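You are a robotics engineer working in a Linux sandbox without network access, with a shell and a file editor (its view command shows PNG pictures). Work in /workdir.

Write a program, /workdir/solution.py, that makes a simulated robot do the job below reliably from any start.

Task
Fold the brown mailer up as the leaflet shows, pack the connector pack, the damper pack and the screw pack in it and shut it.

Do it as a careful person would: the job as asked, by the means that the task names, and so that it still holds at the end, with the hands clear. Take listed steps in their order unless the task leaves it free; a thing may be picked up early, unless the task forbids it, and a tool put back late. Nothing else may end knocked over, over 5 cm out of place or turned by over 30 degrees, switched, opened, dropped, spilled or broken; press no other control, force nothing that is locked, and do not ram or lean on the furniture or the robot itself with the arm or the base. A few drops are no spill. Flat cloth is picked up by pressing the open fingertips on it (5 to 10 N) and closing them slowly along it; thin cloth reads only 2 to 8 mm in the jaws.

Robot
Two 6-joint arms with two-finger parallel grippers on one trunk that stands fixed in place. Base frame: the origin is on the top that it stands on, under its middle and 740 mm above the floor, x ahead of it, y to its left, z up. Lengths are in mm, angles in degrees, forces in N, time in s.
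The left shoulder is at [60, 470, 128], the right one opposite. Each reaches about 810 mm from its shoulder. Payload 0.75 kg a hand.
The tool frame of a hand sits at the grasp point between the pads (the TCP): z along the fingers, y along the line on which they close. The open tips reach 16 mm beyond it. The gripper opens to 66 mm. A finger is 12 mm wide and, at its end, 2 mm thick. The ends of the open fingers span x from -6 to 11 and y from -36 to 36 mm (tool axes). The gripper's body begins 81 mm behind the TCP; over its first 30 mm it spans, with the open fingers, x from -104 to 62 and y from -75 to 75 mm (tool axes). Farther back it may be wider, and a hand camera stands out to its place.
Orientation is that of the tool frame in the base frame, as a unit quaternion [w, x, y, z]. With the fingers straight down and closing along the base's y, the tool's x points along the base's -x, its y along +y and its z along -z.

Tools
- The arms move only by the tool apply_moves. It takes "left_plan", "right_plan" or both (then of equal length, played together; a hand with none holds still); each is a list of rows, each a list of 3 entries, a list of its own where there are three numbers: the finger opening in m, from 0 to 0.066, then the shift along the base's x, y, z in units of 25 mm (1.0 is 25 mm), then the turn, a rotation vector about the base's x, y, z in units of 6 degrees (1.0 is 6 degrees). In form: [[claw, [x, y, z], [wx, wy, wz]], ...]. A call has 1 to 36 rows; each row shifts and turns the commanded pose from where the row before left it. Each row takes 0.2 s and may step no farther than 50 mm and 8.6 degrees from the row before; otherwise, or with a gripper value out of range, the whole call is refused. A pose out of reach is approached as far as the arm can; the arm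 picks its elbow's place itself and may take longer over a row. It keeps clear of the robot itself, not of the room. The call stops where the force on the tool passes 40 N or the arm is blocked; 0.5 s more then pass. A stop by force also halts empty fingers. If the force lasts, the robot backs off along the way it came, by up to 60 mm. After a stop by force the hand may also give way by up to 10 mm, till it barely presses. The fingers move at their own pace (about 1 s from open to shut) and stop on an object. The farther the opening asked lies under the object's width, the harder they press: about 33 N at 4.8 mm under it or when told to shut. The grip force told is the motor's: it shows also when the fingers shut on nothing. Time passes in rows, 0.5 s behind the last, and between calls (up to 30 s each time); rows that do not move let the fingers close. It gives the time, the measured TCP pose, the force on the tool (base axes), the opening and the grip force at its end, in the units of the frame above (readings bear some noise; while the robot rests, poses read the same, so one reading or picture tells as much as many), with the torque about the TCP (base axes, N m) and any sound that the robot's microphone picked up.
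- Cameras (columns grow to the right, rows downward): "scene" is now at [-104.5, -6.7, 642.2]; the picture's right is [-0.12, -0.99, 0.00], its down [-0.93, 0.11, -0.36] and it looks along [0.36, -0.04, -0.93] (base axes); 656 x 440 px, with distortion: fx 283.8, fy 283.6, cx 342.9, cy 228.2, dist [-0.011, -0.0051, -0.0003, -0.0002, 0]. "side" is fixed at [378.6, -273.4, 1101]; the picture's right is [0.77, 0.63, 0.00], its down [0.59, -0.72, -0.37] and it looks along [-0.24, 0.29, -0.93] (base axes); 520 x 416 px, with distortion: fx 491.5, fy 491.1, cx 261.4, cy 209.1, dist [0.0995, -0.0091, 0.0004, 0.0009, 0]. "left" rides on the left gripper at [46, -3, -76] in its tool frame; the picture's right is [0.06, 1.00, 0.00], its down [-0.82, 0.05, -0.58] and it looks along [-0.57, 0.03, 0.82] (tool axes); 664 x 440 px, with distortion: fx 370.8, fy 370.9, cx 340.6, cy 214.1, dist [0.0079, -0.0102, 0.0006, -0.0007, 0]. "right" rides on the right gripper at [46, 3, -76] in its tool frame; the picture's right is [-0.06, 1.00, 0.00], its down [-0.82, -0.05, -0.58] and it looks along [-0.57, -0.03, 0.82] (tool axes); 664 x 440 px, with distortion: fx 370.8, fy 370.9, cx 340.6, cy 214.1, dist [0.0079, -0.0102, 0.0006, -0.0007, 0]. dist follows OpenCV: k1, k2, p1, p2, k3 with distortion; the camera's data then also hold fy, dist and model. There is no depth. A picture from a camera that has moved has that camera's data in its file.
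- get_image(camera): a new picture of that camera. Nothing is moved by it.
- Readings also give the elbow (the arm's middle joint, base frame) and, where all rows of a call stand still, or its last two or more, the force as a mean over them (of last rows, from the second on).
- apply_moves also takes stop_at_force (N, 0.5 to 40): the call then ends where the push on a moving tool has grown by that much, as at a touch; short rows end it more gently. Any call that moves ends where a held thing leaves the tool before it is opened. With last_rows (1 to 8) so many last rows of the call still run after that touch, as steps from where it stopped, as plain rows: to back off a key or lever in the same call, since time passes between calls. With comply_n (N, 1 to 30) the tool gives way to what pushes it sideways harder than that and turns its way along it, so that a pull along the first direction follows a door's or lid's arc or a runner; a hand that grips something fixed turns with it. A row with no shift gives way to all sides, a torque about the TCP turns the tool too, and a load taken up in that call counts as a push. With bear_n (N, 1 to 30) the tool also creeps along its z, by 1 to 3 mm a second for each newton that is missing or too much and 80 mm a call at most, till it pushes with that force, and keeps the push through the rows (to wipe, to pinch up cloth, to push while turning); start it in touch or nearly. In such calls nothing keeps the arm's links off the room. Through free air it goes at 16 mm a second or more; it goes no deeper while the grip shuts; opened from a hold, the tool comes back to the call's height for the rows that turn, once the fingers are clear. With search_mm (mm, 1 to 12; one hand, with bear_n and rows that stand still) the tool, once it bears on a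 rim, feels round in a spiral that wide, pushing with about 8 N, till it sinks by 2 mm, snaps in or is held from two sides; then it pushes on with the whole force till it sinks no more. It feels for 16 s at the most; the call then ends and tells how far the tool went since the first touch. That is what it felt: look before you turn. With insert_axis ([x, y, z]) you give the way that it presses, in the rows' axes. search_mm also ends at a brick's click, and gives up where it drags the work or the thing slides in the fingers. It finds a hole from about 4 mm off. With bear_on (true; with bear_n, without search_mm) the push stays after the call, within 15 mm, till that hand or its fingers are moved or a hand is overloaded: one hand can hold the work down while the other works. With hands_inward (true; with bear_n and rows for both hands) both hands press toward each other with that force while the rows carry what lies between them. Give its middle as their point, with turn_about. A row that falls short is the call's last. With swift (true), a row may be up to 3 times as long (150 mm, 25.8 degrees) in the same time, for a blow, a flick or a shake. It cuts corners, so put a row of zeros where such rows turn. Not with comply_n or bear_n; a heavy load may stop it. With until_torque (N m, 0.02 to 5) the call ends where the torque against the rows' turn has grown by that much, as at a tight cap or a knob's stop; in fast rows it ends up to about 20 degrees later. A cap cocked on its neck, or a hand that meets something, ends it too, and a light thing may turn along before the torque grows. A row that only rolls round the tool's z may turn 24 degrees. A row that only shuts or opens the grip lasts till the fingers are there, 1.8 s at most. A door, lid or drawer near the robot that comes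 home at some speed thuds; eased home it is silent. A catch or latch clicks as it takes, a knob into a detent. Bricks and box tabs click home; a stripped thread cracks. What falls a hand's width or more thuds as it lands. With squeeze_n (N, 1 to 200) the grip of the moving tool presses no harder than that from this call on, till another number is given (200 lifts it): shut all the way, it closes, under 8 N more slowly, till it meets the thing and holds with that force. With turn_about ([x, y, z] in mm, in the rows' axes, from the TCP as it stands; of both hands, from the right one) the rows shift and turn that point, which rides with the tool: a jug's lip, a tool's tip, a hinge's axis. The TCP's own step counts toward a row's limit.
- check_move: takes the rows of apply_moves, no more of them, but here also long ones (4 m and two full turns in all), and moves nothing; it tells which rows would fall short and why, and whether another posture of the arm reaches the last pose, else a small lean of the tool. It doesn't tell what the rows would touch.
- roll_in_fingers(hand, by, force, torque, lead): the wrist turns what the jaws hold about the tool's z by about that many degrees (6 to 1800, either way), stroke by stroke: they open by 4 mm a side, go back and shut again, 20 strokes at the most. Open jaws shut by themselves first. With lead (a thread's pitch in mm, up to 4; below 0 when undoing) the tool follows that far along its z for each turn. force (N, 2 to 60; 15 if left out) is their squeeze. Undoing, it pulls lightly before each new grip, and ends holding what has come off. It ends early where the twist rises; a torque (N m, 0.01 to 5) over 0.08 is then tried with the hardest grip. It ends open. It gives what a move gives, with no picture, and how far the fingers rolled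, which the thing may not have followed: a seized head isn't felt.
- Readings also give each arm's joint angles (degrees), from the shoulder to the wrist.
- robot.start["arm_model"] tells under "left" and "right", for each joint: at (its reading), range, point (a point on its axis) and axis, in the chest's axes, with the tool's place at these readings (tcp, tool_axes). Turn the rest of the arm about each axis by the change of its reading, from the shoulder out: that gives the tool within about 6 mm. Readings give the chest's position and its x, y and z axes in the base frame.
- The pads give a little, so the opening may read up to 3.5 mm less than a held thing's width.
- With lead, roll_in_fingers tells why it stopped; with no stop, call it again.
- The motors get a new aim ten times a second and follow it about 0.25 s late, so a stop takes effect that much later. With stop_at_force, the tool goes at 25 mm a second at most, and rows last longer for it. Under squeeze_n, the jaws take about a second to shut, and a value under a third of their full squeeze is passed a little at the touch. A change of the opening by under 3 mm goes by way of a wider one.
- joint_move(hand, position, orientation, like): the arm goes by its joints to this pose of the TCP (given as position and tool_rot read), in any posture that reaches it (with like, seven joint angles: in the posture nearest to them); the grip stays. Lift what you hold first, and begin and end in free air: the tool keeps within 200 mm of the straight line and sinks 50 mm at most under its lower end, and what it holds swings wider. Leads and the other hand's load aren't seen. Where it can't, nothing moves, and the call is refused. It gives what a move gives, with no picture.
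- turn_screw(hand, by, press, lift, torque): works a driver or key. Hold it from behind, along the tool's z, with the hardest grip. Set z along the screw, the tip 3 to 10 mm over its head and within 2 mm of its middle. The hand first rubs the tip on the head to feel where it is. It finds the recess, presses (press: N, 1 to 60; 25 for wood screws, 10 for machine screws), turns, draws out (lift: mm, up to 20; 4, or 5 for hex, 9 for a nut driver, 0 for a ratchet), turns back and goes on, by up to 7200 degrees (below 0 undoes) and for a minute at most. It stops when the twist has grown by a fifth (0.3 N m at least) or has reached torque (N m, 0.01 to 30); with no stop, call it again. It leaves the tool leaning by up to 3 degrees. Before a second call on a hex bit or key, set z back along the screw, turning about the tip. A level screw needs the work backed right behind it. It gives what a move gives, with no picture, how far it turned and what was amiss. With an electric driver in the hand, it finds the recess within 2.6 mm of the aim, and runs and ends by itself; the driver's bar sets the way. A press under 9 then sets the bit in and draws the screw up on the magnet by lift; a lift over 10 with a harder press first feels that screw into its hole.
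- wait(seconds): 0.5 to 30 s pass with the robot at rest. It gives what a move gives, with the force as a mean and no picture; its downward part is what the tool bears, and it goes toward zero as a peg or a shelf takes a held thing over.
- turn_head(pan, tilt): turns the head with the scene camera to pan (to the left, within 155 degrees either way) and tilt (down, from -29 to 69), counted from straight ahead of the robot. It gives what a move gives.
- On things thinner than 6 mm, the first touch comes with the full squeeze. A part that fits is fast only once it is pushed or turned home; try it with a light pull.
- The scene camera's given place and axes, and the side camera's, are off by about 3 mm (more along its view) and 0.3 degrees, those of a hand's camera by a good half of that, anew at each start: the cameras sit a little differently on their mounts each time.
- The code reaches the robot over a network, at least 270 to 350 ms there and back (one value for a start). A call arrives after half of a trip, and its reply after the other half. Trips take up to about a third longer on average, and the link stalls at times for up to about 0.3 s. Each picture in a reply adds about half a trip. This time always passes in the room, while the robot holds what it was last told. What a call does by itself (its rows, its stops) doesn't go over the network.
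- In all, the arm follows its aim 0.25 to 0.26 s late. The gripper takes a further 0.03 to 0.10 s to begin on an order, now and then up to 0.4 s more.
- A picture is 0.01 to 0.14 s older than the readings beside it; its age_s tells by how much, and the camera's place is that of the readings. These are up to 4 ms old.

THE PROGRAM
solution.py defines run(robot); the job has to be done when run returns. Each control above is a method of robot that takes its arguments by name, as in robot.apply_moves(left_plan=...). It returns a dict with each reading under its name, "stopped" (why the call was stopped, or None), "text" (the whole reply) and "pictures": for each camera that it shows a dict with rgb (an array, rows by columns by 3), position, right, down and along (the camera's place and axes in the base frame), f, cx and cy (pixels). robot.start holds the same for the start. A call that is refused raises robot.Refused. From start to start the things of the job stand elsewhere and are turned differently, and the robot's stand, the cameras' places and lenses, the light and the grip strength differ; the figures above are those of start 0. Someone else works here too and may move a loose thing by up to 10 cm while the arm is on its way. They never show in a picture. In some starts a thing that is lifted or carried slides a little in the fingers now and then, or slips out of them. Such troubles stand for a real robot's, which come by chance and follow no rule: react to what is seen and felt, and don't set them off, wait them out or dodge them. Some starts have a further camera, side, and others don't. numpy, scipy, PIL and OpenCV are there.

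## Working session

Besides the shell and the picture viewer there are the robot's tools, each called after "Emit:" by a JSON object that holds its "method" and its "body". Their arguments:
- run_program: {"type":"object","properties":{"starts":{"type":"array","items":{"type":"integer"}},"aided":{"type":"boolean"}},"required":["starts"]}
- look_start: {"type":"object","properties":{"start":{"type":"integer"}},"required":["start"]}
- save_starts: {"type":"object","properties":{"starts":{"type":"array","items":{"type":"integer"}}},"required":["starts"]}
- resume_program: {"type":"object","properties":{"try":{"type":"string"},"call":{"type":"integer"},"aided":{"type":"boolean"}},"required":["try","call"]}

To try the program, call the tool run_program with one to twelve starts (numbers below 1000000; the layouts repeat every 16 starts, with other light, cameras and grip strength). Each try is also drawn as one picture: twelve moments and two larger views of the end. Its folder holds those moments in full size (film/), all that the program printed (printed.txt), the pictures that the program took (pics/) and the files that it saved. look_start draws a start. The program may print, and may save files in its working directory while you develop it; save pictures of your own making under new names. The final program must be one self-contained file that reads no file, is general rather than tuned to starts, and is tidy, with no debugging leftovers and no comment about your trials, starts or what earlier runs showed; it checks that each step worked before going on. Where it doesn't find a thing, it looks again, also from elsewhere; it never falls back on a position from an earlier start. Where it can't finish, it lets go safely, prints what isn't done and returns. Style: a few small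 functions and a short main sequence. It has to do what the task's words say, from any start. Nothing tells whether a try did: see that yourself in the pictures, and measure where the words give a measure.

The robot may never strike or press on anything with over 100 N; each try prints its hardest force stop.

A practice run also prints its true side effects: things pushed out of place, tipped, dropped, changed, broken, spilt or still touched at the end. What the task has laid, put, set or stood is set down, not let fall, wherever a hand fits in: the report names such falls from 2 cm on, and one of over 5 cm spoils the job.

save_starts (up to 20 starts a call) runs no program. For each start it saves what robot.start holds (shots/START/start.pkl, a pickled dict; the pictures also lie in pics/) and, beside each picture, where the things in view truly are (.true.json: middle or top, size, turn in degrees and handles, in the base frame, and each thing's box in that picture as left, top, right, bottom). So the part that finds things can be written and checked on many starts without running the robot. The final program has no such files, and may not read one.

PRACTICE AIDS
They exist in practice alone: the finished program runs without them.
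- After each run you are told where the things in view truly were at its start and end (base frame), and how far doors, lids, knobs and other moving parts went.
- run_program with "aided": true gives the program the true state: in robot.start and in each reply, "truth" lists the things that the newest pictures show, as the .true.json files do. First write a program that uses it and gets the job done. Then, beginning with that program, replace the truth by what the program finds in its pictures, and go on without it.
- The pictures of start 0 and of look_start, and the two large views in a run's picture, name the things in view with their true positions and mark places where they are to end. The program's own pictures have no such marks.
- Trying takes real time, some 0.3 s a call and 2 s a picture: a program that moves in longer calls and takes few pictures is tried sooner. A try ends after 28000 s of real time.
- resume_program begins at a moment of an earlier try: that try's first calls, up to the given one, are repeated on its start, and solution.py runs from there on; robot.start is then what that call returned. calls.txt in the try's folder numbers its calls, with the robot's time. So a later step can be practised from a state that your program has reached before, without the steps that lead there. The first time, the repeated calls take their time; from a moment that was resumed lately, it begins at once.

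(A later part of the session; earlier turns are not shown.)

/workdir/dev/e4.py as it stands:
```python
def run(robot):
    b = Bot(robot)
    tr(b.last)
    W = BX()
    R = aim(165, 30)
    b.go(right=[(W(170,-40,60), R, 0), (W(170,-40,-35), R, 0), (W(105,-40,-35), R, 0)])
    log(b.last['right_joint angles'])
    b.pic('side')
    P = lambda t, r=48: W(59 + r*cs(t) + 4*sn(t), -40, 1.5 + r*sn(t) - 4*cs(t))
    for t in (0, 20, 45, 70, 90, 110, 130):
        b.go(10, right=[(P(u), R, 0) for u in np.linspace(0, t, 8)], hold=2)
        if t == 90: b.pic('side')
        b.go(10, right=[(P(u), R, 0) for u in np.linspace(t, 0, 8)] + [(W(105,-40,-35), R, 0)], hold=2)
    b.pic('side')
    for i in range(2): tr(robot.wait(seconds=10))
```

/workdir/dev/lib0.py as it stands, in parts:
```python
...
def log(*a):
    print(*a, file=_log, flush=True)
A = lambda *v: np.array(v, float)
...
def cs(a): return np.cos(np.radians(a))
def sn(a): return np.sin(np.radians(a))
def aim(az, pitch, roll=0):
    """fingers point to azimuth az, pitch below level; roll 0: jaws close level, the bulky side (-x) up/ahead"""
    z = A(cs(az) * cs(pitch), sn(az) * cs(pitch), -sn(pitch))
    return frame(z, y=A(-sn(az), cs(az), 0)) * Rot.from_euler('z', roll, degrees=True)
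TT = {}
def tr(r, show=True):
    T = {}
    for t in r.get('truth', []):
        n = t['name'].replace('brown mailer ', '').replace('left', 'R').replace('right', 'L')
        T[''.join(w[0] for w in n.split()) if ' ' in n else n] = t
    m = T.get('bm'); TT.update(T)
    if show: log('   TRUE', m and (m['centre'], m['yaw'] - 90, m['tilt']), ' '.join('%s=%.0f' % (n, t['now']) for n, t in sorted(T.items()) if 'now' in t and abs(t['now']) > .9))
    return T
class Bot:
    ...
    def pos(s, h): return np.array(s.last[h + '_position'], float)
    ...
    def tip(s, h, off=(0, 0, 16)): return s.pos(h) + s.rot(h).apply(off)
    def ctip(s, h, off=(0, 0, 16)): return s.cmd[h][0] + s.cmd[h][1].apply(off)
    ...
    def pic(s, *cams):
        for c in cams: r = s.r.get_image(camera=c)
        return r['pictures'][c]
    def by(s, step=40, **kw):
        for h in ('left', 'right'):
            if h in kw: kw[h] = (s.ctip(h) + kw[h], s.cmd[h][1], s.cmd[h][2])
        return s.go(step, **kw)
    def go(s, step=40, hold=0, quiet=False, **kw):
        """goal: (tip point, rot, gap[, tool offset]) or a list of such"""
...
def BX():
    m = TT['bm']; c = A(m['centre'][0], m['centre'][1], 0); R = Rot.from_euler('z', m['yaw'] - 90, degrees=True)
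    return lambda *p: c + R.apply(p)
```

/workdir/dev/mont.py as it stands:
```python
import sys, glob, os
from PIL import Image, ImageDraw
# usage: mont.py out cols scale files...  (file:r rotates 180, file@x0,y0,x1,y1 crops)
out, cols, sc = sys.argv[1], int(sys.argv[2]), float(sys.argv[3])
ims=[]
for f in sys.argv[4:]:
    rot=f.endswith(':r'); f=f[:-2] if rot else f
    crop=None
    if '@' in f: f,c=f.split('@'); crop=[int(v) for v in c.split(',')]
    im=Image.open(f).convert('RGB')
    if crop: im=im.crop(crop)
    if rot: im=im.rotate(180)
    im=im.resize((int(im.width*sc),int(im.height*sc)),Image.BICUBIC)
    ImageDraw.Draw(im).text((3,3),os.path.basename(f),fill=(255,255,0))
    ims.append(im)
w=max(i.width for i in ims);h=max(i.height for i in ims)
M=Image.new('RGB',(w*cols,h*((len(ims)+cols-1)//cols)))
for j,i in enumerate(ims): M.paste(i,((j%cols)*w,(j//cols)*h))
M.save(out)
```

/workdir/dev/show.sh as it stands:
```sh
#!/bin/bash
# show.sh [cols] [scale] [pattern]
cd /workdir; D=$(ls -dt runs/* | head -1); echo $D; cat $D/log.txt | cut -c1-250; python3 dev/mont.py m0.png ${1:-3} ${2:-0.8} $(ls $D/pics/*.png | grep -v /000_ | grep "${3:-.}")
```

```bash
cd /workdir; cat >> dev/lib0.py <<'EOF'
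def ik(h, tip, R, off=(0, 0, 16)):
    s = 1 if h == 'right' else -1
    w = A(*tip) - R.apply(off) - R.apply([0, 0, 199.7]) - A(60, -470 * s, 128)
    az = np.degrees(np.arctan2(w[1], w[0])); r = np.hypot(w[0], w[1]); d = np.linalg.norm(w)
    if d > 605: return None
    up = np.degrees(np.arctan2(r, w[2]) - np.arccos((305.9**2 + d * d - 300**2) / (2 * 305.9 * d)))
    el = 180 - np.degrees(np.arccos((305.9**2 + 300**2 - d * d) / (2 * 305.9 * 300)))
    F = Rot.from_euler('ZY', [az, up + el], degrees=True)
    a, b_, c = (F.inv() * R).as_euler('ZYZ', degrees=True)
    return A(az * s, up - 11.23, el + 11.23, a * s, b_, c * s, d)
EOF
sed -i 's/R = aim(165, 30)/R = aim(150, 35)/; s/(W(170,-40,60), R, 0), (W(170,-40,-35), R, 0)/(W(140,-70,60), R, 0), (W(135,-70,-25), R, 0)/; s/,-40,/,-70,/g; s/, -40, /, -70, /' dev/e4.py; cat dev/lib0.py dev/e4.py > solution.py; cd dev; python3 -c "
from lib0 import *
print(ik('right',[387.2,-101.1,-35.5],aim(105,35)), ik('right',[402,-103,-25],aim(150,35)), ik('left',[200,150,204],aim(90,90)))"
```

```text
[  28.    39.2  102.4   75.1   55.7 -132.8  424.2] [  29.4   61.8   51.5   45.5   99.  -126.9  568.8] [ 66.4  -1.9  93.9  -0.   88.1 156.4 455.1]
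```

Emit:
{"method": "resume_program", "body": {"try": "005_start6", "call": 17, "aided": true}}

```text
start 6: the program ran to its end; ended at 126 s after 20 calls; force stops 0; side effects: spares box is still touched; picture: runs/008_start6/film.png
truly, at the start (base frame, mm): brown mailer middle [165.0, -93.0, 2.0], turned 75.0 degrees; connector pack middle [130.0, 284.0, 28.0], turned 84.0 degrees; brown mailer inside top [161.0, -92.0, 3.0], turned 75.0 degrees; damper pack middle [209.0, 277.0, 23.0], turned 89.0 degrees; screw pack middle [52.0, 291.0, 22.0], turned 79.0 degrees; parts board middle [127.0, 284.0, 6.0], turned 85.0 degrees; brown mailer left front ear middle [219.0, -234.0, 2.0], turned to -0.0 degrees (shut 90.0, open 0.0); brown mailer left inner wall middle [112.0, -285.0, 2.0], turned to 0.0 degrees (shut 90.0, open 0.0); brown mailer left wall top middle [121.0, -252.0, 2.0], turned to 0.0 degrees (shut 90.0, open 0.0); brown mailer left outer wall middle [130.0, -219.0, 2.0], turned to -0.0 degrees (shut 90.0, open 0.0); brown mailer right inner wall middle [218.0, 99.0, 2.0], turned to 0.0 degrees (shut 90.0, open 0.0); brown mailer front wall middle [252.0, -117.0, 2.0], turned to 0.0 degrees (shut 90.0, open 0.0); brown mailer right wall top middle [209.0, 66.0, 2.0], turned to 0.0 degrees (shut 90.0, open 0.0)
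truly, at the end (base frame, mm): brown mailer middle [258.0, -43.0, 2.0], turned 83.0 degrees; connector pack middle [130.0, 284.0, 28.0], turned 84.0 degrees; brown mailer inside top [254.0, -43.0, 3.0], turned 83.0 degrees; damper pack middle [209.0, 277.0, 23.0], turned 89.0 degrees; screw pack middle [52.0, 291.0, 22.0], turned 79.0 degrees; brown mailer front wall middle [347.0, -55.0, 2.0], turned to 0.1 degrees (shut 90.0, open 0.0); brown mailer right outer wall middle [274.0, 85.0, 2.0], turned to 0.2 degrees (shut 90.0, open 0.0); brown mailer left front ear middle [331.0, -175.0, 2.0], turned to 0.1 degrees (shut 90.0, open 0.0); brown mailer back wall middle [168.0, -32.0, 2.0], turned to 0.0 degrees (shut 90.0, open 0.0); brown mailer right back ear middle [185.0, 88.0, 2.0], turned to 0.2 degrees (shut 90.0, open 0.0); brown mailer right wall top middle [279.0, 120.0, 2.0], turned to -0.0 degrees (shut 90.0, open 0.0); brown mailer right front ear middle [362.0, 65.0, 2.0], turned to 0.0 degrees (shut 90.0, open 0.0); brown mailer right inner wall middle [283.0, 154.0, 2.0], turned to -0.0 degrees (shut 90.0, open 0.0); brown mailer left outer wall middle [241.0, -172.0, 2.0], turned to -0.0 degrees (shut 90.0, open 0.0); brown mailer right lid wing middle [93.0, 89.0, 2.0], turned to 0.1 degrees (shut 90.0, open 0.0); brown mailer lid middle [80.0, -20.0, 2.0], turned to -0.0 degrees (shut 90.0, open 0.0)
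truly, parts that move: brown mailer left front ear turns from 90 (shut) to 0 (open) degrees: -0 at the start, -0 to 0.1 on the way, 0.1 at the end; brown mailer left inner wall turns from 90 (shut) to 0 (open) degrees: 0 at the start, 0 to 0 on the way, -0 at the end; brown mailer left wall top turns from 90 (shut) to 0 (open) degrees: 0 at the start, 0 to 0.6 on the way, 0.5 at the end; brown mailer left outer wall turns from 90 (shut) to 0 (open) degrees: -0 at the start, -0 to -0 on the way, -0 at the end; brown mailer right inner wall turns from 90 (shut) to 0 (open) degrees: 0 at the start, 0 to 0 on the way, -0 at the end; brown mailer front wall turns from 90 (shut) to 0 (open) degrees: 0 at the start, -0.1 to 14.8 on the way, 0.1 at the end; brown mailer right wall top turns from 90 (shut) to 0 (open) degrees: 0 at the start, 0 to 0 on the way, -0 at the end; brown mailer right outer wall turns from 90 (shut) to 0 (open) degrees: 0 at the start, 0 to 0.5 on the way, 0.2 at the end
```

```bash
cd /workdir; dev/show.sh 3 1 'side'
```

```text
runs/008_start6
   TRUE ([267.0, -33.0, 2.0], 0.0, 0) 
t44.4 r tip [ 370.9 -104.2  -39.9] err [-0.9 -1.4 -5.4] r2.7 F [ 5.1  3.7 -2.8] g 0.0
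   TRUE ([267.0, -34.0, 2.0], -1.0, 0) 
[30.4, 58.5, 0.0, 63.0, 47.2, 93.9, -130.5]
t48.4 r tip [ 374.9 -106.7  -11.7] err [ 1.1 -3.9 -9.7] r2.6 F [ 3.7  1.2 -4.7] g 0.0
   TRUE ([264.0, -36.0, 2.0], -2.0, 0) fw=7
t52.1 r tip [ 374.6 -102.2  -26.1] err [2.6 0.5 8.6] r1.7 F [-0.9 -0.5  1.8] g 0.0
   TRUE ([264.0, -37.0, 2.0], -2.0, 0) 
t55.6 r tip [ 376.3 -106.8    4. ] err [  4.   -4.  -10.6] r2.7 F [ 5.1  1.4 -4.1] g 0.0
   TRUE ([262.0, -38.0, 2.0], -4.0, 0) fw=10
t59.3 r tip [ 375.2 -102.2  -26.1] err [3.2 0.5 8.6] r1.7 F [-0.3 -0.4  1.8] g 0.0
   TRUE ([262.0, -39.0, 2.0], -4.0, 0) fw=1
t62.7 r tip [ 369.5 -109.5   23.1] err [ 6.9 -6.7 -9.9] r2.7 F [ 7.8  2.9 -5.4] g 0.0
   TRUE ([259.0, -41.0, 6.0], -6.0, 4) bw=4 fw=15
t66.4 r tip [ 374.7 -102.5  -26.2] err [2.7 0.2 8.4] r1.9 F [-1.  -1.5  1.4] g 0.0
   TRUE ([259.0, -41.0, 2.0], -6.0, 0) 
t69.9 r tip [ 348.3 -104.3   41.1] err [ 2.4 -1.4 -4.6] r2.4 F [ 4.9  3.  -2.1] g 0.0
   TRUE ([258.0, -42.0, 2.0], -7.0, 0) 
t73.5 r tip [ 374.2 -102.5  -25.8] err [2.2 0.2 8.8] r2.0 F [-0.8 -1.3  1.2] g 0.0
   TRUE ([258.0, -42.0, 2.0], -7.0, 0) 
t78.4 r tip [ 332.1 -104.    45.8] err [ 2.3 -1.2 -4.2] r2.4 F [ 4.9  3.  -1.5] g 0.0
   TRUE ([258.0, -42.0, 2.0], -7.0, 0) 
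t83.9 r tip [ 373.6 -101.6  -25.6] err [1.6 1.1 9. ] r1.9 F [-1.1 -0.6  1.6] g 0.0
   TRUE ([258.0, -43.0, 2.0], -7.0, 0) 
t88.8 r tip [ 316.2 -103.6   45.6] err [ 3.1 -0.7 -2.8] r2.3 F [ 3.5  2.4 -1.8] g 0.0
   TRUE ([257.0, -43.0, 2.0], -7.0, 0) 
t93.9 r tip [ 373.8 -102.   -26.1] err [1.8 0.7 8.5] r1.9 F [-0.8 -0.8  1.6] g 0.0
   TRUE ([257.0, -43.0, 2.0], -7.0, 0) 
t98.7 r tip [ 299.9 -103.6   38.8] err [ 1.9 -0.7 -2.4] r2.2 F [ 3.4  2.1 -0.1] g 0.0
   TRUE ([257.0, -43.0, 2.0], -7.0, 0) 
t103.9 r tip [ 372.7 -101.8  -27.1] err [0.8 0.9 7.5] r1.9 F [-2.6 -1.5  1. ] g 0.0
   TRUE ([257.0, -43.0, 2.0], -7.0, 0) 
   TRUE ([258.0, -43.0, 2.0], -7.0, 0) 
   TRUE ([258.0, -43.0, 2.0], -7.0, 0) 
```

```bash
cd /workdir; cat > dev/e4.py <<'EOF'
def run(robot):
    b = Bot(robot)
    tr(b.last)
    W = BX()
    b.by(left=A(0,0,30))
    b.go(left=(W(0,75,20), aim(-90,65), 66), hold=4)
    b.by(1.5, left=A(0,0,-35), stop_at_force=6)
    for i in range(8):
        b.by(left=A(0,0,-1.5), hold=3)
        log('   dq', (A(*b.last['left_joint angles'])[[0,1,3,4,5]] - ik('left', b.ctip('left'), b.cmd['left'][1])[:5]).round(2).tolist())
        if b.F('left')[2] > 14: break
    R0 = aim(135, 0, 90)
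    if R0.apply([1,0,0])[0] > 0: R0 = aim(135, 0, -90)
    def P(t, g, back=0):
        Q = Rot.from_rotvec(-(W(0,1,0) - W(0,0,0)) * np.radians(t))
        return (W(59,-55,1.5) + Q.apply(A(38,0,0) - back * R0.apply([0,0,1])), Q * R0, g)
    for t in (0, 45, 90, 135): log(ik('right', *P(t, 0)[:2]))
    b.go(right=[(W(110,-90,150), R0, 60), (P(0,60,55)[0] + A(0,0,120), R0, 60), P(0,60,55), P(0,60)])
    b.go(right=P(0, 12), hold=5)
    b.pic('side', 'right')
    t0 = 0
    for t in (20, 45, 70, 90, 110):
        b.go(10, right=[P(u, 12) for u in np.linspace(t0, t, 8)], hold=2)
        log('  left F', b.F('left'))
        if t == 90: b.pic('side')
        for t0 in range(t - 15, -10, -15):
            b.go(10, right=P(t0, 40), hold=3)
            if TT['fw']['now'] > t0 - 15: break
    for i in range(2): tr(robot.wait(seconds=10))
EOF
cat dev/lib0.py dev/e4.py > solution.py
```

```text
(no output)
```

Emit:
{"method": "resume_program", "body": {"try": "005_start6", "call": 17, "aided": true}}

```text
start 6: the program ran to its end; ended at 138 s after 38 calls; force stops 0; side effects: spares box is still touched; picture: runs/009_start6/film.png
truly, at the start (base frame, mm): brown mailer middle [165.0, -93.0, 2.0], turned 75.0 degrees; connector pack middle [130.0, 284.0, 28.0], turned 84.0 degrees; brown mailer inside top [161.0, -92.0, 3.0], turned 75.0 degrees; damper pack middle [209.0, 277.0, 23.0], turned 89.0 degrees; screw pack middle [52.0, 291.0, 22.0], turned 79.0 degrees; parts board middle [127.0, 284.0, 6.0], turned 85.0 degrees; brown mailer left front ear middle [219.0, -234.0, 2.0], turned to -0.0 degrees (shut 90.0, open 0.0); brown mailer left inner wall middle [112.0, -285.0, 2.0], turned to 0.0 degrees (shut 90.0, open 0.0); brown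 mailer left wall top middle [121.0, -252.0, 2.0], turned to 0.0 degrees (shut 90.0, open 0.0); brown mailer left outer wall middle [130.0, -219.0, 2.0], turned to -0.0 degrees (shut 90.0, open 0.0); brown mailer right inner wall middle [218.0, 99.0, 2.0], turned to 0.0 degrees (shut 90.0, open 0.0); brown mailer front wall middle [252.0, -117.0, 2.0], turned to 0.0 degrees (shut 90.0, open 0.0); brown mailer right wall top middle [209.0, 66.0, 2.0], turned to 0.0 degrees (shut 90.0, open 0.0)
truly, at the end (base frame, mm): brown mailer middle [249.0, -31.0, 2.0], turned 78.0 degrees; connector pack middle [130.0, 284.0, 28.0], turned 84.0 degrees; brown mailer inside top [245.0, -30.0, 3.0], turned 78.0 degrees; damper pack middle [209.0, 277.0, 23.0], turned 89.0 degrees; screw pack middle [52.0, 291.0, 22.0], turned 79.0 degrees; brown mailer right outer wall middle [277.0, 96.0, 2.0], turned to 0.4 degrees (shut 90.0, open 0.0); brown mailer front wall middle [332.0, -50.0, 18.0], turned to 32.3 degrees (shut 90.0, open 0.0); brown mailer right wall top middle [284.0, 130.0, 2.0], turned to -0.0 degrees (shut 90.0, open 0.0); brown mailer left front ear middle [305.0, -168.0, 18.0], turned to 0.1 degrees (shut 90.0, open 0.0); brown mailer right front ear middle [357.0, 69.0, 18.0], turned to 1.2 degrees (shut 90.0, open 0.0); brown mailer right back ear middle [188.0, 106.0, 2.0], turned to 1.2 degrees (shut 90.0, open 0.0); brown mailer back wall middle [160.0, -12.0, 2.0], turned to -0.0 degrees (shut 90.0, open 0.0); brown mailer right inner wall middle [292.0, 163.0, 2.0], turned to -0.0 degrees (shut 90.0, open 0.0); brown mailer left outer wall middle [221.0, -158.0, 2.0], turned to -0.0 degrees (shut 90.0, open 0.0); brown mailer left wall top middle [213.0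, -192.0, 2.0], turned to 0.5 degrees (shut 90.0, open 0.0); brown mailer right lid wing middle [97.0, 115.0, 2.0], turned to 1.3 degrees (shut 90.0, open 0.0)
truly, parts that move: brown mailer left front ear turns from 90 (shut) to 0 (open) degrees: -0 at the start, -0 to 0.1 on the way, 0.1 at the end; brown mailer left inner wall turns from 90 (shut) to 0 (open) degrees: 0 at the start, 0 to 0 on the way, -0 at the end; brown mailer left wall top turns from 90 (shut) to 0 (open) degrees: 0 at the start, 0 to 0.6 on the way, 0.5 at the end; brown mailer left outer wall turns from 90 (shut) to 0 (open) degrees: -0 at the start, -0.3 to -0 on the way, -0 at the end; brown mailer right inner wall turns from 90 (shut) to 0 (open) degrees: 0 at the start, 0 to 0 on the way, -0 at the end; brown mailer front wall turns from 90 (shut) to 0 (open) degrees: 0 at the start, -0.3 to 66 on the way, 32.3 at the end; brown mailer right wall top turns from 90 (shut) to 0 (open) degrees: 0 at the start, 0 to 0 on the way, -0 at the end; brown mailer right outer wall turns from 90 (shut) to 0 (open) degrees: 0 at the start, 0 to 2.5 on the way, 0.4 at the end
```

```bash
cd /workdir; dev/show.sh 3 1 '0[3-9]._'
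```

```text
runs/009_start6
   TRUE ([267.0, -33.0, 2.0], 0.0, 0) 
t41.7 l tip [245.   18.2  17.6] err [ -2.5   3.2 -19. ] r2.0 F [ 0.3 -0.5 -1.4] g 0.0
   TRUE ([267.0, -33.0, 2.0], 0.0, 0) 
t43.8 l tip [264.2  42.5  14.2] err [-2.7  0.3 -5.7] r0.7 F [-0.9  1.9  0.4] g 65.5
   TRUE ([267.0, -33.0, 2.0], 0.0, 0) 
t46.6 l tip [265.7  40.3   6.2] err [-1.2 -1.9 21.3] r1.1 F [ 0.7 -1.   1.6] g 65.7
   !! ["stopped in row 10 (left hand): the force on the tool changed by as much as was asked; the commanded pose now lies on the row's line, as far along as the tool got"]
   TRUE ([267.0, -33.0, 2.0], 0.0, 0) 
t48.4 l tip [265.7  40.4   6.3] err [0.  0.1 1.6] r0.2 F [ 0.4 -1.4  1.5] g 65.7
   TRUE ([267.0, -33.0, 2.0], 0.0, 0) 
   dq [0.07, -0.24, -0.02, -0.33, 0.26]
t50.1 l tip [265.7  40.3   6.3] err [0.  0.  3.1] r0.4 F [ 0.7 -0.6  3.7] g 65.5
   TRUE ([267.0, -33.0, 2.0], 0.0, 0) 
   dq [-0.03, -0.42, -0.09, -0.28, 0.49]
t51.8 l tip [265.9  40.1   6.3] err [ 0.2 -0.2  4.6] r0.3 F [-0.5  0.1  3.7] g 65.4
   TRUE ([267.0, -33.0, 2.0], 0.0, 0) 
   dq [-0.03, -0.59, -0.16, -0.33, 0.61]
t53.5 l tip [266.2  39.5   6.5] err [ 0.4 -0.7  6.2] r0.5 F [-0.5  1.6  3.6] g 65.4
   TRUE ([267.0, -33.0, 2.0], 0.0, 0) 
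   dq [-0.03, -0.67, -0.22, -0.29, 0.53]
t55.2 l tip [266.4  39.2   6.3] err [ 0.6 -1.   7.5] r0.5 F [-0.3  3.2  5.2] g 65.2
   TRUE ([268.0, -34.0, 2.0], 0.0, 0) 
   dq [-0.03, -0.85, -0.19, -0.45, 0.55]
t56.8 l tip [266.7  38.7   6.1] err [ 0.9 -1.4  8.8] r0.7 F [-1.   2.4  6.7] g 65.2
   TRUE ([268.0, -34.0, 2.0], -1.0, 0) 
   dq [-0.03, -1.03, -0.25, -0.41, 0.57]
t58.5 l tip [267.3  37.6   6.1] err [ 1.4 -2.5 10.3] r1.1 F [-2.2  2.4  8.8] g 65.2
   TRUE ([268.0, -35.0, 2.0], -1.0, 0) 
   dq [-0.03, -1.11, -0.31, -0.27, 0.49]
t60.1 l tip [267.4  37.4   6. ] err [ 1.5 -2.7 11.7] r1.1 F [-1.1  4.8 11.2] g 65.1
   TRUE ([268.0, -35.0, 2.0], -1.0, 0) 
   dq [-0.03, -1.29, -0.37, -0.34, 0.51]
[ 26.7  63.3  70.6  77.1 103.1 -45.4 526.4]
[ 29.8  37.9  91.9  63.1  75.1 -73.  461.8]
[  40.8   15.3  119.    71.1   34.5 -106.8  357.1]
[  60.2   14.   139.5 -171.4   33.7  120.8  264.5]
t64.6 r tip [360.5 -87.8  -9.5] err [ -3.5   0.2 -10.9] r2.3 F [ 4.5  2.2 -3.1] g 59.5
   TRUE ([268.0, -35.0, 2.0], -1.0, 0) 
t67.2 r tip [361.8 -87.2  -4.8] err [-2.3  0.7 -6.2] r1.7 F [ 3.   0.5 -0.5] g 12.2
   TRUE ([268.0, -35.0, 2.0], -1.0, 0) 
t71.2 r tip [361.7 -89.2   3.3] err [ -0.1  -1.3 -11.2] r2.1 F [ 5.4  1.5 -3.9] g 12.0
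   TRUE ([268.0, -36.0, 2.0], -1.0, 0) fw=4
  left F [-0.5  1.3  9.8]
t73.0 r tip [362.8 -87.2   4.5] err [-1.1  0.7  0. ] r1.4 F [-3.2 -2.   2.2] g 40.0
   TRUE ([268.0, -36.0, 2.0], -1.0, 0) fw=1
t76.3 r tip [357.2 -90.7  18. ] err [  4.1  -2.8 -10.4] r3.2 F [ 5.4  2.3 -3. ] g 12.9
   TRUE ([265.0, -36.0, 6.0], -2.0, 2) Lbe=2 Lfe=1 Low=2 fw=20
  left F [-0.3  0.3  8.5]
t78.1 r tip [357.3 -88.6  19.4] err [-1.8 -0.6 -0.9] r1.3 F [-3.3 -1.1  0.2] g 40.0
   TRUE ([265.0, -36.0, 2.0], -2.0, 0) Lbe=1 Lfe=1 fw=10
t80.0 r tip [361.  -87.5  11.9] err [-1.8  0.4  0.8] r1.4 F [-3.5 -1.5  0.7] g 39.9
   TRUE ([265.0, -36.0, 2.0], -2.0, 0) Lbe=1 Lfe=1 fw=6
t83.2 r tip [344.2 -91.3  30.1] err [ 5.  -3.3 -7. ] r2.4 F [ 5.3  3.3 -2.1] g 13.9
   TRUE ([260.0, -37.0, 3.0], -4.0, 1) Lbe=1 Lfe=1 Low=1 fw=43
  left F [-0.5 -1.3  7.7]
t85.1 r tip [347.5 -89.3  32.7] err [-0.5 -1.3  0.2] r0.9 F [-2.  -1.5 -0.2] g 39.9
   TRUE ([260.0, -37.0, 4.0], -4.0, 1) Lbe=1 Lfe=1 Low=1 fw=26
t87.0 r tip [354.2 -88.3  26.3] err [-1.1 -0.3  0.5] r0.8 F [-3.1 -1.9  1.3] g 39.8
   TRUE ([261.0, -37.0, 2.0], -4.0, 0) Lbe=1 Lfe=1 Llw=1 fw=19
t88.8 r tip [358.5 -88.3  17.2] err [-2.1 -0.3 -0.1] r1.3 F [-2.6 -2.8  0.8] g 39.8
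   TRUE ([261.0, -37.0, 2.0], -4.0, 0) Lbe=1 Lfe=1 Llw=1 fw=19
t93.5 r tip [331.7 -87.5  39.9] err [5.5 0.4 0.3] r1.9 F [3.7 2.5 2.2] g 14.3
   TRUE ([256.0, -35.0, 2.0], -8.0, 0) Lbe=1 Lfe=1 fw=58
  left F [-1.3 -1.4  8.6]
t95.9 r tip [336.8 -89.   39.9] err [ 0.7 -1.1  1.7] r1.1 F [-1.5 -1.6  1.2] g 40.5
   TRUE ([255.0, -35.0, 2.0], -8.0, 0) Lbe=1 Lfe=1 fw=35
t97.8 r tip [343.7 -88.3  35.5] err [-1.5 -0.3  1.2] r0.9 F [-3.3 -2.1  0.3] g 40.3
   TRUE ([255.0, -35.0, 2.0], -8.0, 0) Lbe=1 Lfe=1 Llw=1 fw=28
t99.7 r tip [351.4 -88.7  28.9] err [-1.6 -0.7  0.6] r0.8 F [-2.7 -0.8  1.2] g 40.3
   TRUE ([255.0, -35.0, 2.0], -8.0, 0) Lbe=1 Lfe=1 Llw=1 fw=28
t101.6 r tip [358.6 -88.6  20.7] err [-0.4 -0.6  0.4] r1.3 F [-2.7 -1.1  0.6] g 40.3
   TRUE ([255.0, -35.0, 2.0], -8.0, 0) Lbe=1 Lfe=1 Llw=1 fw=28
t106.8 r tip [323.1 -83.7  51.1] err [ 9.9  4.  13.5] r2.8 F [6.1 5.8 7.3] g 15.4
   TRUE ([253.0, -34.0, 2.0], -9.0, 0) Lbe=1 Lfe=1 fw=66
  left F [-0.7 -0.5  8.4]
t108.6 r tip [323.3 -90.3  40.5] err [ 0.5 -2.3  1.1] r0.6 F [-0.9 -1.5  0.8] g 40.5
   TRUE ([249.0, -31.0, 2.0], -12.0, 0) Lbe=1 Lfe=1 fw=37
t110.4 r tip [330.8 -88.9  39.9] err [-1.9 -0.9  0.9] r0.3 F [-1.8 -0.5  0.3] g 40.5
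   TRUE ([249.0, -31.0, 2.0], -12.0, 0) Lbe=1 Lfe=1 Llw=1 fw=32
t112.3 r tip [341.6 -88.8  37.2] err [-0.5 -0.9  1.3] r0.7 F [-2.9 -1.   1.1] g 40.5
   TRUE ([249.0, -31.0, 2.0], -12.0, 0) Lbe=1 Lfe=1 Llw=1 fw=32
t114.2 r tip [349.3 -89.1  30.4] err [-1.3 -1.1 -0.1] r0.9 F [-2.6 -1.3  1. ] g 40.5
   TRUE ([249.0, -31.0, 2.0], -12.0, 0) Lbe=1 Lfe=1 Llw=1 fw=32
t116.1 r tip [356.2 -88.3  23.8] err [-1.1 -0.3  0.7] r1.2 F [-2.3 -1.8  1. ] g 40.5
   TRUE ([249.0, -31.0, 2.0], -12.0, 0) Lbe=1 Lfe=1 Llw=1 fw=32
   TRUE ([249.0, -31.0, 2.0], -12.0, 0) Lbe=1 Lfe=1 Llw=1 fw=32
   TRUE ([249.0, -31.0, 2.0], -12.0, 0) Lbe=1 Lfe=1 Llw=1 fw=32
```

View /workdir/m0.png

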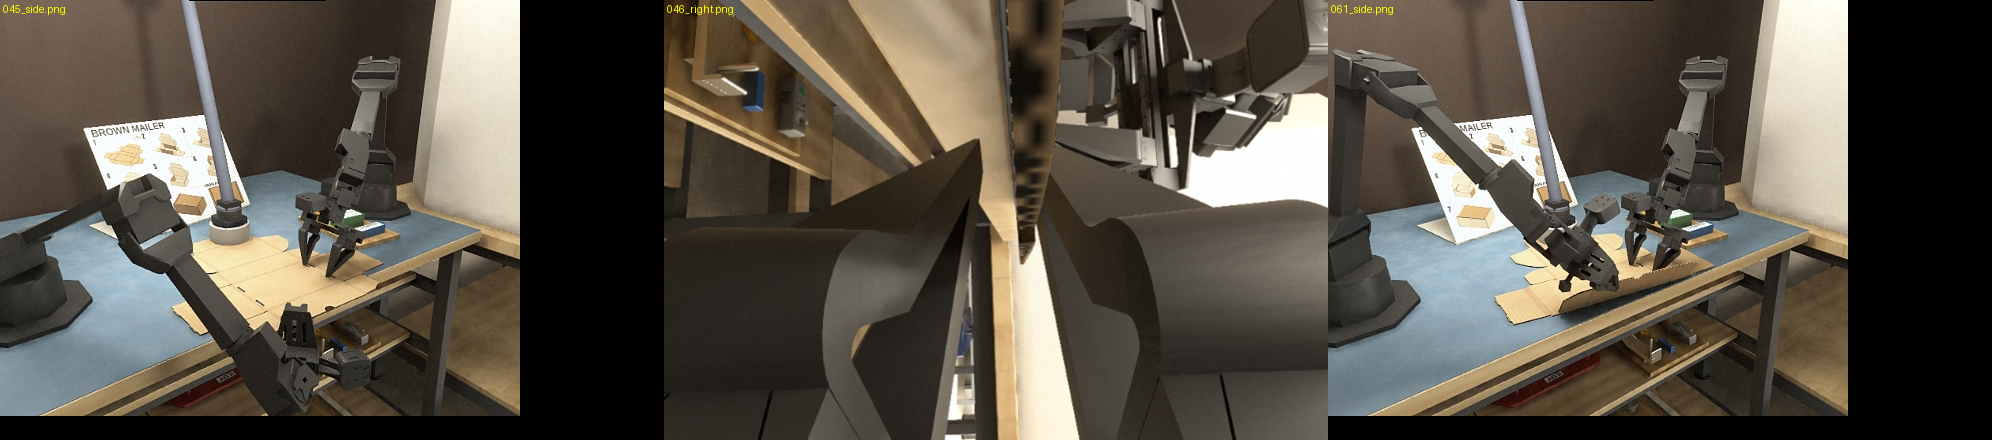

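```bash
cd /workdir; tail -3 runs/009_start6/calls.txt; cat > dev/e4.py <<'EOF'
def run(robot):
    b = Bot(robot)
    tr(b.last)
    W = BX()
    b.by(left=A(0,0,40), right=A(25,-30,20))
    b.go(left=(W(-25,40,20), aim(-90,50), 0), right=(W(135,-50,60), aim(135,50), 0), hold=4)
    b.by(1.5, left=A(0,0,-35), stop_at_force=6)
    b.by(left=A(0,0,-11), hold=3)
    R = aim(135, 50)
    P = lambda t, r=48: W(59 + r*cs(t) + 5*sn(t), -30, 1.5 + r*sn(t) - 5*cs(t) + (5 if t < 90 else -4))
    b.go(right=(W(115,-30,20), R, 0))
    t0 = 20
    for t, hold in ((90, 0), (120, 0), (120, 0), (120, 15), (150, 0), (175, 0), (190, 0), (190, 10)):
        b.go(15, right=[(P(u), R, 0) for u in np.linspace(t0, t, 8)], hold=2)
        log('  left F', b.F('left'), b.tip('left'))
        if hold: tr(robot.wait(seconds=hold))
        if t == 175: b.pic('side')
        t0 = t * .3
        b.go(15, right=[(P(u), R, 0) for u in np.linspace(t, t0, 8)], hold=2)
    for i in range(1): tr(robot.wait(seconds=20))
    b.pic('side')
EOF
cat dev/lib0.py dev/e4.py > solution.py
```

```text
53 116.1 s apply_moves
54 127.0 s wait
55 137.8 s wait
```

Emit:
{"method": "resume_program", "body": {"try": "009_start6", "call": 53, "aided": true}}

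```text
start 6: the program ran to its end; ended at 229 s after 26 calls; force stops 0; side effects: spares box is still touched; picture: runs/010_start6/film.png
truly, at the start (base frame, mm): brown mailer middle [165.0, -93.0, 2.0], turned 75.0 degrees; connector pack middle [130.0, 284.0, 28.0], turned 84.0 degrees; brown mailer inside top [161.0, -92.0, 3.0], turned 75.0 degrees; damper pack middle [209.0, 277.0, 23.0], turned 89.0 degrees; screw pack middle [52.0, 291.0, 22.0], turned 79.0 degrees; parts board middle [127.0, 284.0, 6.0], turned 85.0 degrees; brown mailer left front ear middle [219.0, -234.0, 2.0], turned to -0.0 degrees (shut 90.0, open 0.0); brown mailer left inner wall middle [112.0, -285.0, 2.0], turned to 0.0 degrees (shut 90.0, open 0.0); brown mailer left wall top middle [121.0, -252.0, 2.0], turned to 0.0 degrees (shut 90.0, open 0.0); brown mailer left outer wall middle [130.0, -219.0, 2.0], turned to -0.0 degrees (shut 90.0, open 0.0); brown mailer right inner wall middle [218.0, 99.0, 2.0], turned to 0.0 degrees (shut 90.0, open 0.0); brown mailer front wall middle [252.0, -117.0, 2.0], turned to 0.0 degrees (shut 90.0, open 0.0); brown mailer right wall top middle [209.0, 66.0, 2.0], turned to 0.0 degrees (shut 90.0, open 0.0)
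truly, at the end (base frame, mm): brown mailer middle [203.0, -21.0, 2.0], turned 55.0 degrees; connector pack middle [131.0, 284.0, 28.0], turned 84.0 degrees; brown mailer inside top [200.0, -19.0, 3.0], turned 55.0 degrees; damper pack middle [209.0, 277.0, 23.0], turned 89.0 degrees; screw pack middle [52.0, 291.0, 22.0], turned 79.0 degrees; brown mailer front wall middle [276.0, -73.0, 8.0], turned to 12.3 degrees (shut 90.0, open 0.0); brown mailer right outer wall middle [278.0, 85.0, 2.0], turned to 0.2 degrees (shut 90.0, open 0.0); brown mailer back wall middle [129.0, 31.0, 2.0], turned to 0.0 degrees (shut 90.0, open 0.0); brown mailer right front ear middle [345.0, 27.0, 8.0], turned to 1.0 degrees (shut 90.0, open 0.0); brown mailer right back ear middle [200.0, 129.0, 2.0], turned to 0.9 degrees (shut 90.0, open 0.0); brown mailer right wall top middle [298.0, 113.0, 2.0], turned to -0.1 degrees (shut 90.0, open 0.0); brown mailer right inner wall middle [318.0, 141.0, 2.0], turned to -0.1 degrees (shut 90.0, open 0.0); brown mailer left front ear middle [205.0, -171.0, 8.0], turned to 0.2 degrees (shut 90.0, open 0.0); brown mailer left outer wall middle [128.0, -127.0, 2.0], turned to 0.1 degrees (shut 90.0, open 0.0); brown mailer lid middle [56.0, 82.0, 2.0], turned to -0.0 degrees (shut 90.0, open 0.0); brown mailer right lid wing middle [119.0, 173.0, 2.0], turned to 0.8 degrees (shut 90.0, open 0.0)
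truly, parts that move: brown mailer left front ear turns from 90 (shut) to 0 (open) degrees: -0 at the start, -0 to 0.2 on the way, 0.2 at the end; brown mailer left inner wall turns from 90 (shut) to 0 (open) degrees: 0 at the start, 0 to 0 on the way, -0 at the end; brown mailer left wall top turns from 90 (shut) to 0 (open) degrees: 0 at the start, 0 to 0.6 on the way, 0 at the end; brown mailer left outer wall turns from 90 (shut) to 0 (open) degrees: -0 at the start, -0.3 to 0.2 on the way, 0.1 at the end; brown mailer right inner wall turns from 90 (shut) to 0 (open) degrees: 0 at the start, -0.1 to 0 on the way, -0.1 at the end; brown mailer front wall turns from 90 (shut) to 0 (open) degrees: 0 at the start, -0.3 to 80.4 on the way, 12.3 at the end; brown mailer right wall top turns from 90 (shut) to 0 (open) degrees: 0 at the start, -0.1 to 0 on the way, -0.1 at the end; brown mailer right outer wall turns from 90 (shut) to 0 (open) degrees: 0 at the start, 0 to 2.5 on the way, 0.2 at the end
```

```bash
cd /workdir; dev/show.sh 3 1 'side'; cd /tmp; for g in osmesa egl; do MUJOCO_GL=$g python3 -c "
import mujoco
m=mujoco.MjModel.from_xml_string('<mujoco><worldbody><geom size=\"1\"/></worldbody></mujoco>');r=mujoco.Renderer(m);print('ok')" 2>&1 | tail -1; done
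```

```text
runs/010_start6
   TRUE ([249.0, -31.0, 2.0], -12.0, 0) Lbe=1 Lfe=1 Llw=1 fw=32
t117.4 l tip [262.4  44.3  24.1] err [ -1.4   9.4 -21.4] r3.3 F [-0.6 -1.2 -2.6] g 65.5
t117.4 r tip [ 380.6 -117.9   36.9] err [-0.7  0.2 -7.2] r1.1 F [-1.7  0.3 -0.2] g 40.5
   TRUE ([248.0, -28.0, 2.0], -12.0, 0) Lbe=1 Lfe=1 Llw=1 fw=32
t121.1 l tip [235.9  18.4  13.1] err [ 3.1  4.8 -6.7] r1.9 F [0.4 0.  0.8] g 0.0
t121.1 r tip [ 372.3 -107.5   50.3] err [  2.2   0.6 -10. ] r2.4 F [ 4.2  2.2 -1.4] g 0.0
   TRUE ([248.0, -28.0, 2.0], -12.0, 0) Lbe=1 Lfe=1 Llw=1 fw=32
t123.8 l tip [236.9  16.4   7.1] err [ 4.   2.9 22.2] r1.4 F [-0.6 -1.2  1.2] g 0.0
   !! ["stopped in row 9 (left hand): the force on the tool changed by as much as was asked; the commanded pose now lies on the row's line, as far along as the tool got"]
   TRUE ([249.0, -29.0, 2.0], -12.0, 0) Lbe=1 Lfe=1 Llw=1 fw=32
t125.4 l tip [237.9  12.8   7.1] err [ 0.9 -3.3 10.7] r1.4 F [-1.   2.9  9.4] g 0.0
   TRUE ([250.0, -32.0, 2.0], -12.0, 0) Lbe=1 Lfe=1 Llw=1 fw=32
t126.7 r tip [358.1 -84.4  16.9] err [ 3.3 -0.1 -3.3] r1.6 F [0.3 0.1 1.8] g 0.0
   TRUE ([250.0, -32.0, 2.0], -12.0, 0) Lbe=1 Lfe=1 Llw=1 fw=32
t129.5 r tip [321.7 -82.1  34.5] err [ 16.7  -8.5 -11.2] r2.5 F [7.1 0.5 0.6] g 0.0
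   TRUE ([247.0, -33.0, 2.0], -13.0, 0) Lbe=1 Lfe=1 fw=65
  left F [-1.1  2.4  9.1] [236.6  12.2   7.1]
t132.4 r tip [348.4 -84.9  19.1] err [ 4.3 -2.9 -4.9] r1.9 F [-1.1 -1.5  2.6] g 0.0
   TRUE ([246.0, -33.0, 2.0], -14.0, 0) Lbe=1 Lfe=1 Llw=1 fw=32
t135.2 r tip [294.6 -76.8  27.1] err [ 13.7  -8.1 -14.6] r2.5 F [ 5.4  0.5 -1.2] g 0.0
   TRUE ([239.0, -34.0, 2.0], -18.0, 0) Lbe=1 Lfe=1 fw=80
  left F [-3.6  1.1  9. ] [233.3  10.8   7.1]
t138.1 r tip [340.7 -81.   24.6] err [-0.1  0.5 -6.3] r2.2 F [-2.5 -2.2  1.5] g 0.0
   TRUE ([238.0, -34.0, 2.0], -18.0, 0) Lbe=1 Lfe=1 Llw=1 fw=41
t140.9 r tip [294.7 -75.   27.7] err [ 13.9  -6.3 -14. ] r2.5 F [ 6.9  1.9 -0.5] g 0.0
   TRUE ([238.0, -34.0, 2.0], -18.0, 0) Lbe=1 Lfe=1 fw=80
  left F [-2.   1.4 10.2] [232.9  10.6   7.1]
t143.8 r tip [341.3 -81.3  24.3] err [ 0.5  0.2 -6.6] r2.2 F [-2.8 -1.3  0.4] g 0.0
   TRUE ([237.0, -34.0, 2.0], -19.0, 0) Lbe=1 Lfe=1 Llw=1 fw=42
t146.6 r tip [293.8 -75.4  27.8] err [ 13.   -6.8 -13.9] r2.6 F [ 7.2  1.8 -1. ] g 0.0
   TRUE ([237.0, -35.0, 2.0], -19.0, 0) Lbe=1 Lfe=1 fw=80
  left F [-2.6  0.9  9.5] [232.6  10.4   7.1]
   TRUE ([236.0, -35.0, 2.0], -19.0, 0) Lbe=1 Lfe=1 fw=80
t165.4 r tip [339.7 -82.5  24.7] err [-1.1 -1.  -6.2] r2.3 F [-2.4 -1.6  1. ] g 0.0
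   TRUE ([236.0, -35.0, 2.0], -19.0, 0) Lbe=1 Lfe=1 Llw=1 fw=44
t168.6 r tip [279.4 -73.9  12.4] err [ 17.4  -9.3 -13.5] r2.4 F [ 6.8 -0.2 -1.5] g 0.0
   TRUE ([226.0, -35.0, 2.0], -25.0, 0) Lbe=1 Lfe=1 fw=78
  left F [-4.7  2.   9.2] [229.    9.1   6.9]
t171.4 r tip [337.6 -80.5  30.4] err [ 1.  -0.  -6.8] r2.1 F [-2.2 -1.9 -0.3] g 0.0
   TRUE ([225.0, -35.0, 2.0], -26.0, 0) Lbe=1 Lfe=1 Llw=1 fw=44
t175.7 r tip [302.5 -84.    6. ] err [ 47.7 -21.9  -0.7] r5.2 F [ 11.6 -10.8   4.2] g 0.0
   TRUE ([209.0, -25.0, 2.0], -32.0, 0) Lbe=1 Lfe=1 Llw=1 fw=6
  left F [-6.2  7.  12.4] [227.7   9.7   7. ]
t179.3 r tip [333.  -79.3  36.5] err [ 0.6  0.3 -5.3] r2.1 F [-3.2 -1.7  0.3] g 0.0
   TRUE ([205.0, -23.0, 2.0], -34.0, 0) Lbe=1 Lfe=1 Llw=1 fw=25
t183.6 r tip [292.  -77.1   6.3] err [ 38.2 -15.1  12.1] r3.6 F [  6.1 -19.4  24.3] g 0.0
   TRUE ([203.0, -21.0, 2.0], -35.0, 0) Lbe=1 Lfe=1 Llw=1
  left F [-3.9  5.3 11.3] [227.6   9.8   6.7]
t187.9 r tip [329.7 -78.1  38.2] err [ 0.1  1.  -6.1] r2.2 F [-1.8 -1.3 -0.3] g 0.0
   TRUE ([202.0, -21.0, 2.0], -35.0, 0) Lbe=1 Lfe=1 fw=14
t192.2 r tip [259.1 -60.7   7.4] err [ 6.1  1.8 13. ] r2.2 F [ -3.  -11.3  24.9] g 0.0
   TRUE ([202.0, -21.0, 2.0], -35.0, 0) Lbe=1 Lfe=1
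  left F [-4.6  3.5 10. ] [227.5   9.5   6.7]
   TRUE ([202.0, -21.0, 2.0], -35.0, 0) Lbe=1 Lfe=1
t207.3 r tip [330.  -78.7  38.5] err [ 0.4  0.4 -5.8] r2.2 F [-2.4 -1.9  0.6] g 0.0
   TRUE ([202.0, -21.0, 2.0], -35.0, 0) Lbe=1 Lfe=1 fw=12
   TRUE ([203.0, -21.0, 2.0], -35.0, 0) Lfe=1 fw=12
AttributeError: 'NoneType' object has no attribute 'glGetError'
AttributeError: 'NoneType' object has no attribute 'eglQueryString'
```

```bash
cd /workdir; cat > dev/e4.py <<'EOF'
def run(robot):
    b = Bot(robot)
    tr(b.last)
    W = BX()
    b.by(left=A(0,0,45), right=A(25,-30,20), quiet=True)
    R = aim(125, 50)
    b.go(left=(W(-15,-15,20), aim(-90,50), 0), right=(W(135,-30,40), R, 0), hold=2, quiet=True)
    b.by(4, left=A(0,0,-28), right=W(120,-30,20)-b.ctip('right'), hold=1)
    def local(p):
        W = BX(); o = W(0,0,0); return A(*[(p - o) @ (W(*e) - o) for e in np.eye(3)])
    for goal in (100, 125, 150, 178):
        for i in range(16):
            t = TT['fw']['now']; W = BX(); p = local(b.tip('right')); pl = local(b.tip('left'))
            r = (p[0]-59)*cs(t) + p[2]*sn(t)
            log(t, TT['bm']['centre'], TT['bm']['yaw'], TT['bm']['tilt'], 'r', p, b.F('right'), b.pos('right')-b.cmd['right'][0], 'l', pl, b.F('left'))
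            if t > goal or np.linalg.norm(b.F('right')) > 22: break
            d = 13*A(-sn(t+5),0,cs(t+5)) + np.clip(45-r,-6,6)*.5*A(cs(t),0,sn(t))
            b.by(20, right=W(*d)-W(0,0,0), quiet=True)
        if goal == 178: b.pic('side')
        P = lambda t, r=55: W(59 + r*cs(t) + 8*sn(t), pl[1], 1.5 + r*sn(t) - 8*cs(t))
        b.go(30, right=[(P(u), R, 0) for u in np.linspace(t-10, t*.35, 5)], hold=1)
        if goal < 178: b.go(30, right=[(P(u,50), R, 0) for u in np.linspace(t*.35, t-15, 4)], quiet=True)
    tr(robot.wait(seconds=10))
EOF
cat dev/lib0.py dev/e4.py > solution.py
```

```text
(no output)
```

Emit:
{"method": "resume_program", "body": {"try": "009_start6", "call": 53, "aided": true}}

```text
start 6: the program ran to its end; ended at 172 s after 34 calls; force stops 0; side effects: spares box is still touched; spares box front is still touched; picture: runs/011_start6/film.png
truly, at the start (base frame, mm): brown mailer middle [165.0, -93.0, 2.0], turned 75.0 degrees; connector pack middle [130.0, 284.0, 28.0], turned 84.0 degrees; brown mailer inside top [161.0, -92.0, 3.0], turned 75.0 degrees; damper pack middle [209.0, 277.0, 23.0], turned 89.0 degrees; screw pack middle [52.0, 291.0, 22.0], turned 79.0 degrees; parts board middle [127.0, 284.0, 6.0], turned 85.0 degrees; brown mailer left front ear middle [219.0, -234.0, 2.0], turned to -0.0 degrees (shut 90.0, open 0.0); brown mailer left inner wall middle [112.0, -285.0, 2.0], turned to 0.0 degrees (shut 90.0, open 0.0); brown mailer left wall top middle [121.0, -252.0, 2.0], turned to 0.0 degrees (shut 90.0, open 0.0); brown mailer left outer wall middle [130.0, -219.0, 2.0], turned to -0.0 degrees (shut 90.0, open 0.0); brown mailer right inner wall middle [218.0, 99.0, 2.0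], turned to 0.0 degrees (shut 90.0, open 0.0); brown mailer front wall middle [252.0, -117.0, 2.0], turned to 0.0 degrees (shut 90.0, open 0.0); brown mailer right wall top middle [209.0, 66.0, 2.0], turned to 0.0 degrees (shut 90.0, open 0.0)
truly, at the end (base frame, mm): brown mailer middle [252.0, -40.0, 2.0], turned 78.0 degrees; connector pack middle [130.0, 284.0, 28.0], turned 84.0 degrees; brown mailer inside top [249.0, -39.0, 3.0], turned 78.0 degrees; damper pack middle [209.0, 277.0, 23.0], turned 89.0 degrees; screw pack middle [52.0, 291.0, 22.0], turned 79.0 degrees; brown mailer front wall middle [301.0, -50.0, 31.0], turned to 106.8 degrees (shut 90.0, open 0.0); brown mailer back wall middle [164.0, -21.0, 2.0], turned to 0.0 degrees (shut 90.0, open 0.0); brown mailer left front ear middle [284.0, -169.0, 33.0], turned to -17.4 degrees (shut 90.0, open 0.0); brown mailer right outer wall middle [279.0, 87.0, 2.0], turned to 0.0 degrees (shut 90.0, open 0.0); brown mailer left outer wall middle [226.0, -167.0, 2.0], turned to 0.0 degrees (shut 90.0, open 0.0); brown mailer right front ear middle [334.0, 65.0, 33.0], turned to -17.4 degrees (shut 90.0, open 0.0); brown mailer right back ear middle [190.0, 97.0, 2.0], turned to 1.1 degrees (shut 90.0, open 0.0); brown mailer left back ear middle [140.0, -140.0, 2.0], turned to 0.1 degrees (shut 90.0, open 0.0); brown mailer right wall top middle [286.0, 121.0, 2.0], turned to -0.0 degrees (shut 90.0, open 0.0); brown mailer lid middle [77.0, -3.0, 2.0], turned to -0.0 degrees (shut 90.0, open 0.0); brown mailer left wall top middle [219.0, -201.0, 2.0], turned to 0.5 degrees (shut 90.0, open 0.0)
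truly, parts that move: brown mailer left front ear turns from 90 (shut) to 0 (open) degrees: -0 at the start, -36.7 to 0.1 on the way, -17.4 at the end; brown mailer left inner wall turns from 90 (shut) to 0 (open) degrees: 0 at the start, 0 to 0 on the way, 0 at the end; brown mailer left wall top turns from 90 (shut) to 0 (open) degrees: 0 at the start, 0 to 0.6 on the way, 0.5 at the end; brown mailer left outer wall turns from 90 (shut) to 0 (open) degrees: -0 at the start, -0 to -0 on the way, 0 at the end; brown mailer right inner wall turns from 90 (shut) to 0 (open) degrees: 0 at the start, 0 to 0 on the way, -0 at the end; brown mailer front wall turns from 90 (shut) to 0 (open) degrees: 0 at the start, 0 to 149.1 on the way, 106.8 at the end; brown mailer right wall top turns from 90 (shut) to 0 (open) degrees: 0 at the start, 0 to 0 on the way, -0 at the end; brown mailer right outer wall turns from 90 (shut) to 0 (open) degrees: 0.4 at the start, 0 to 0.4 on the way, 0 at the end
```

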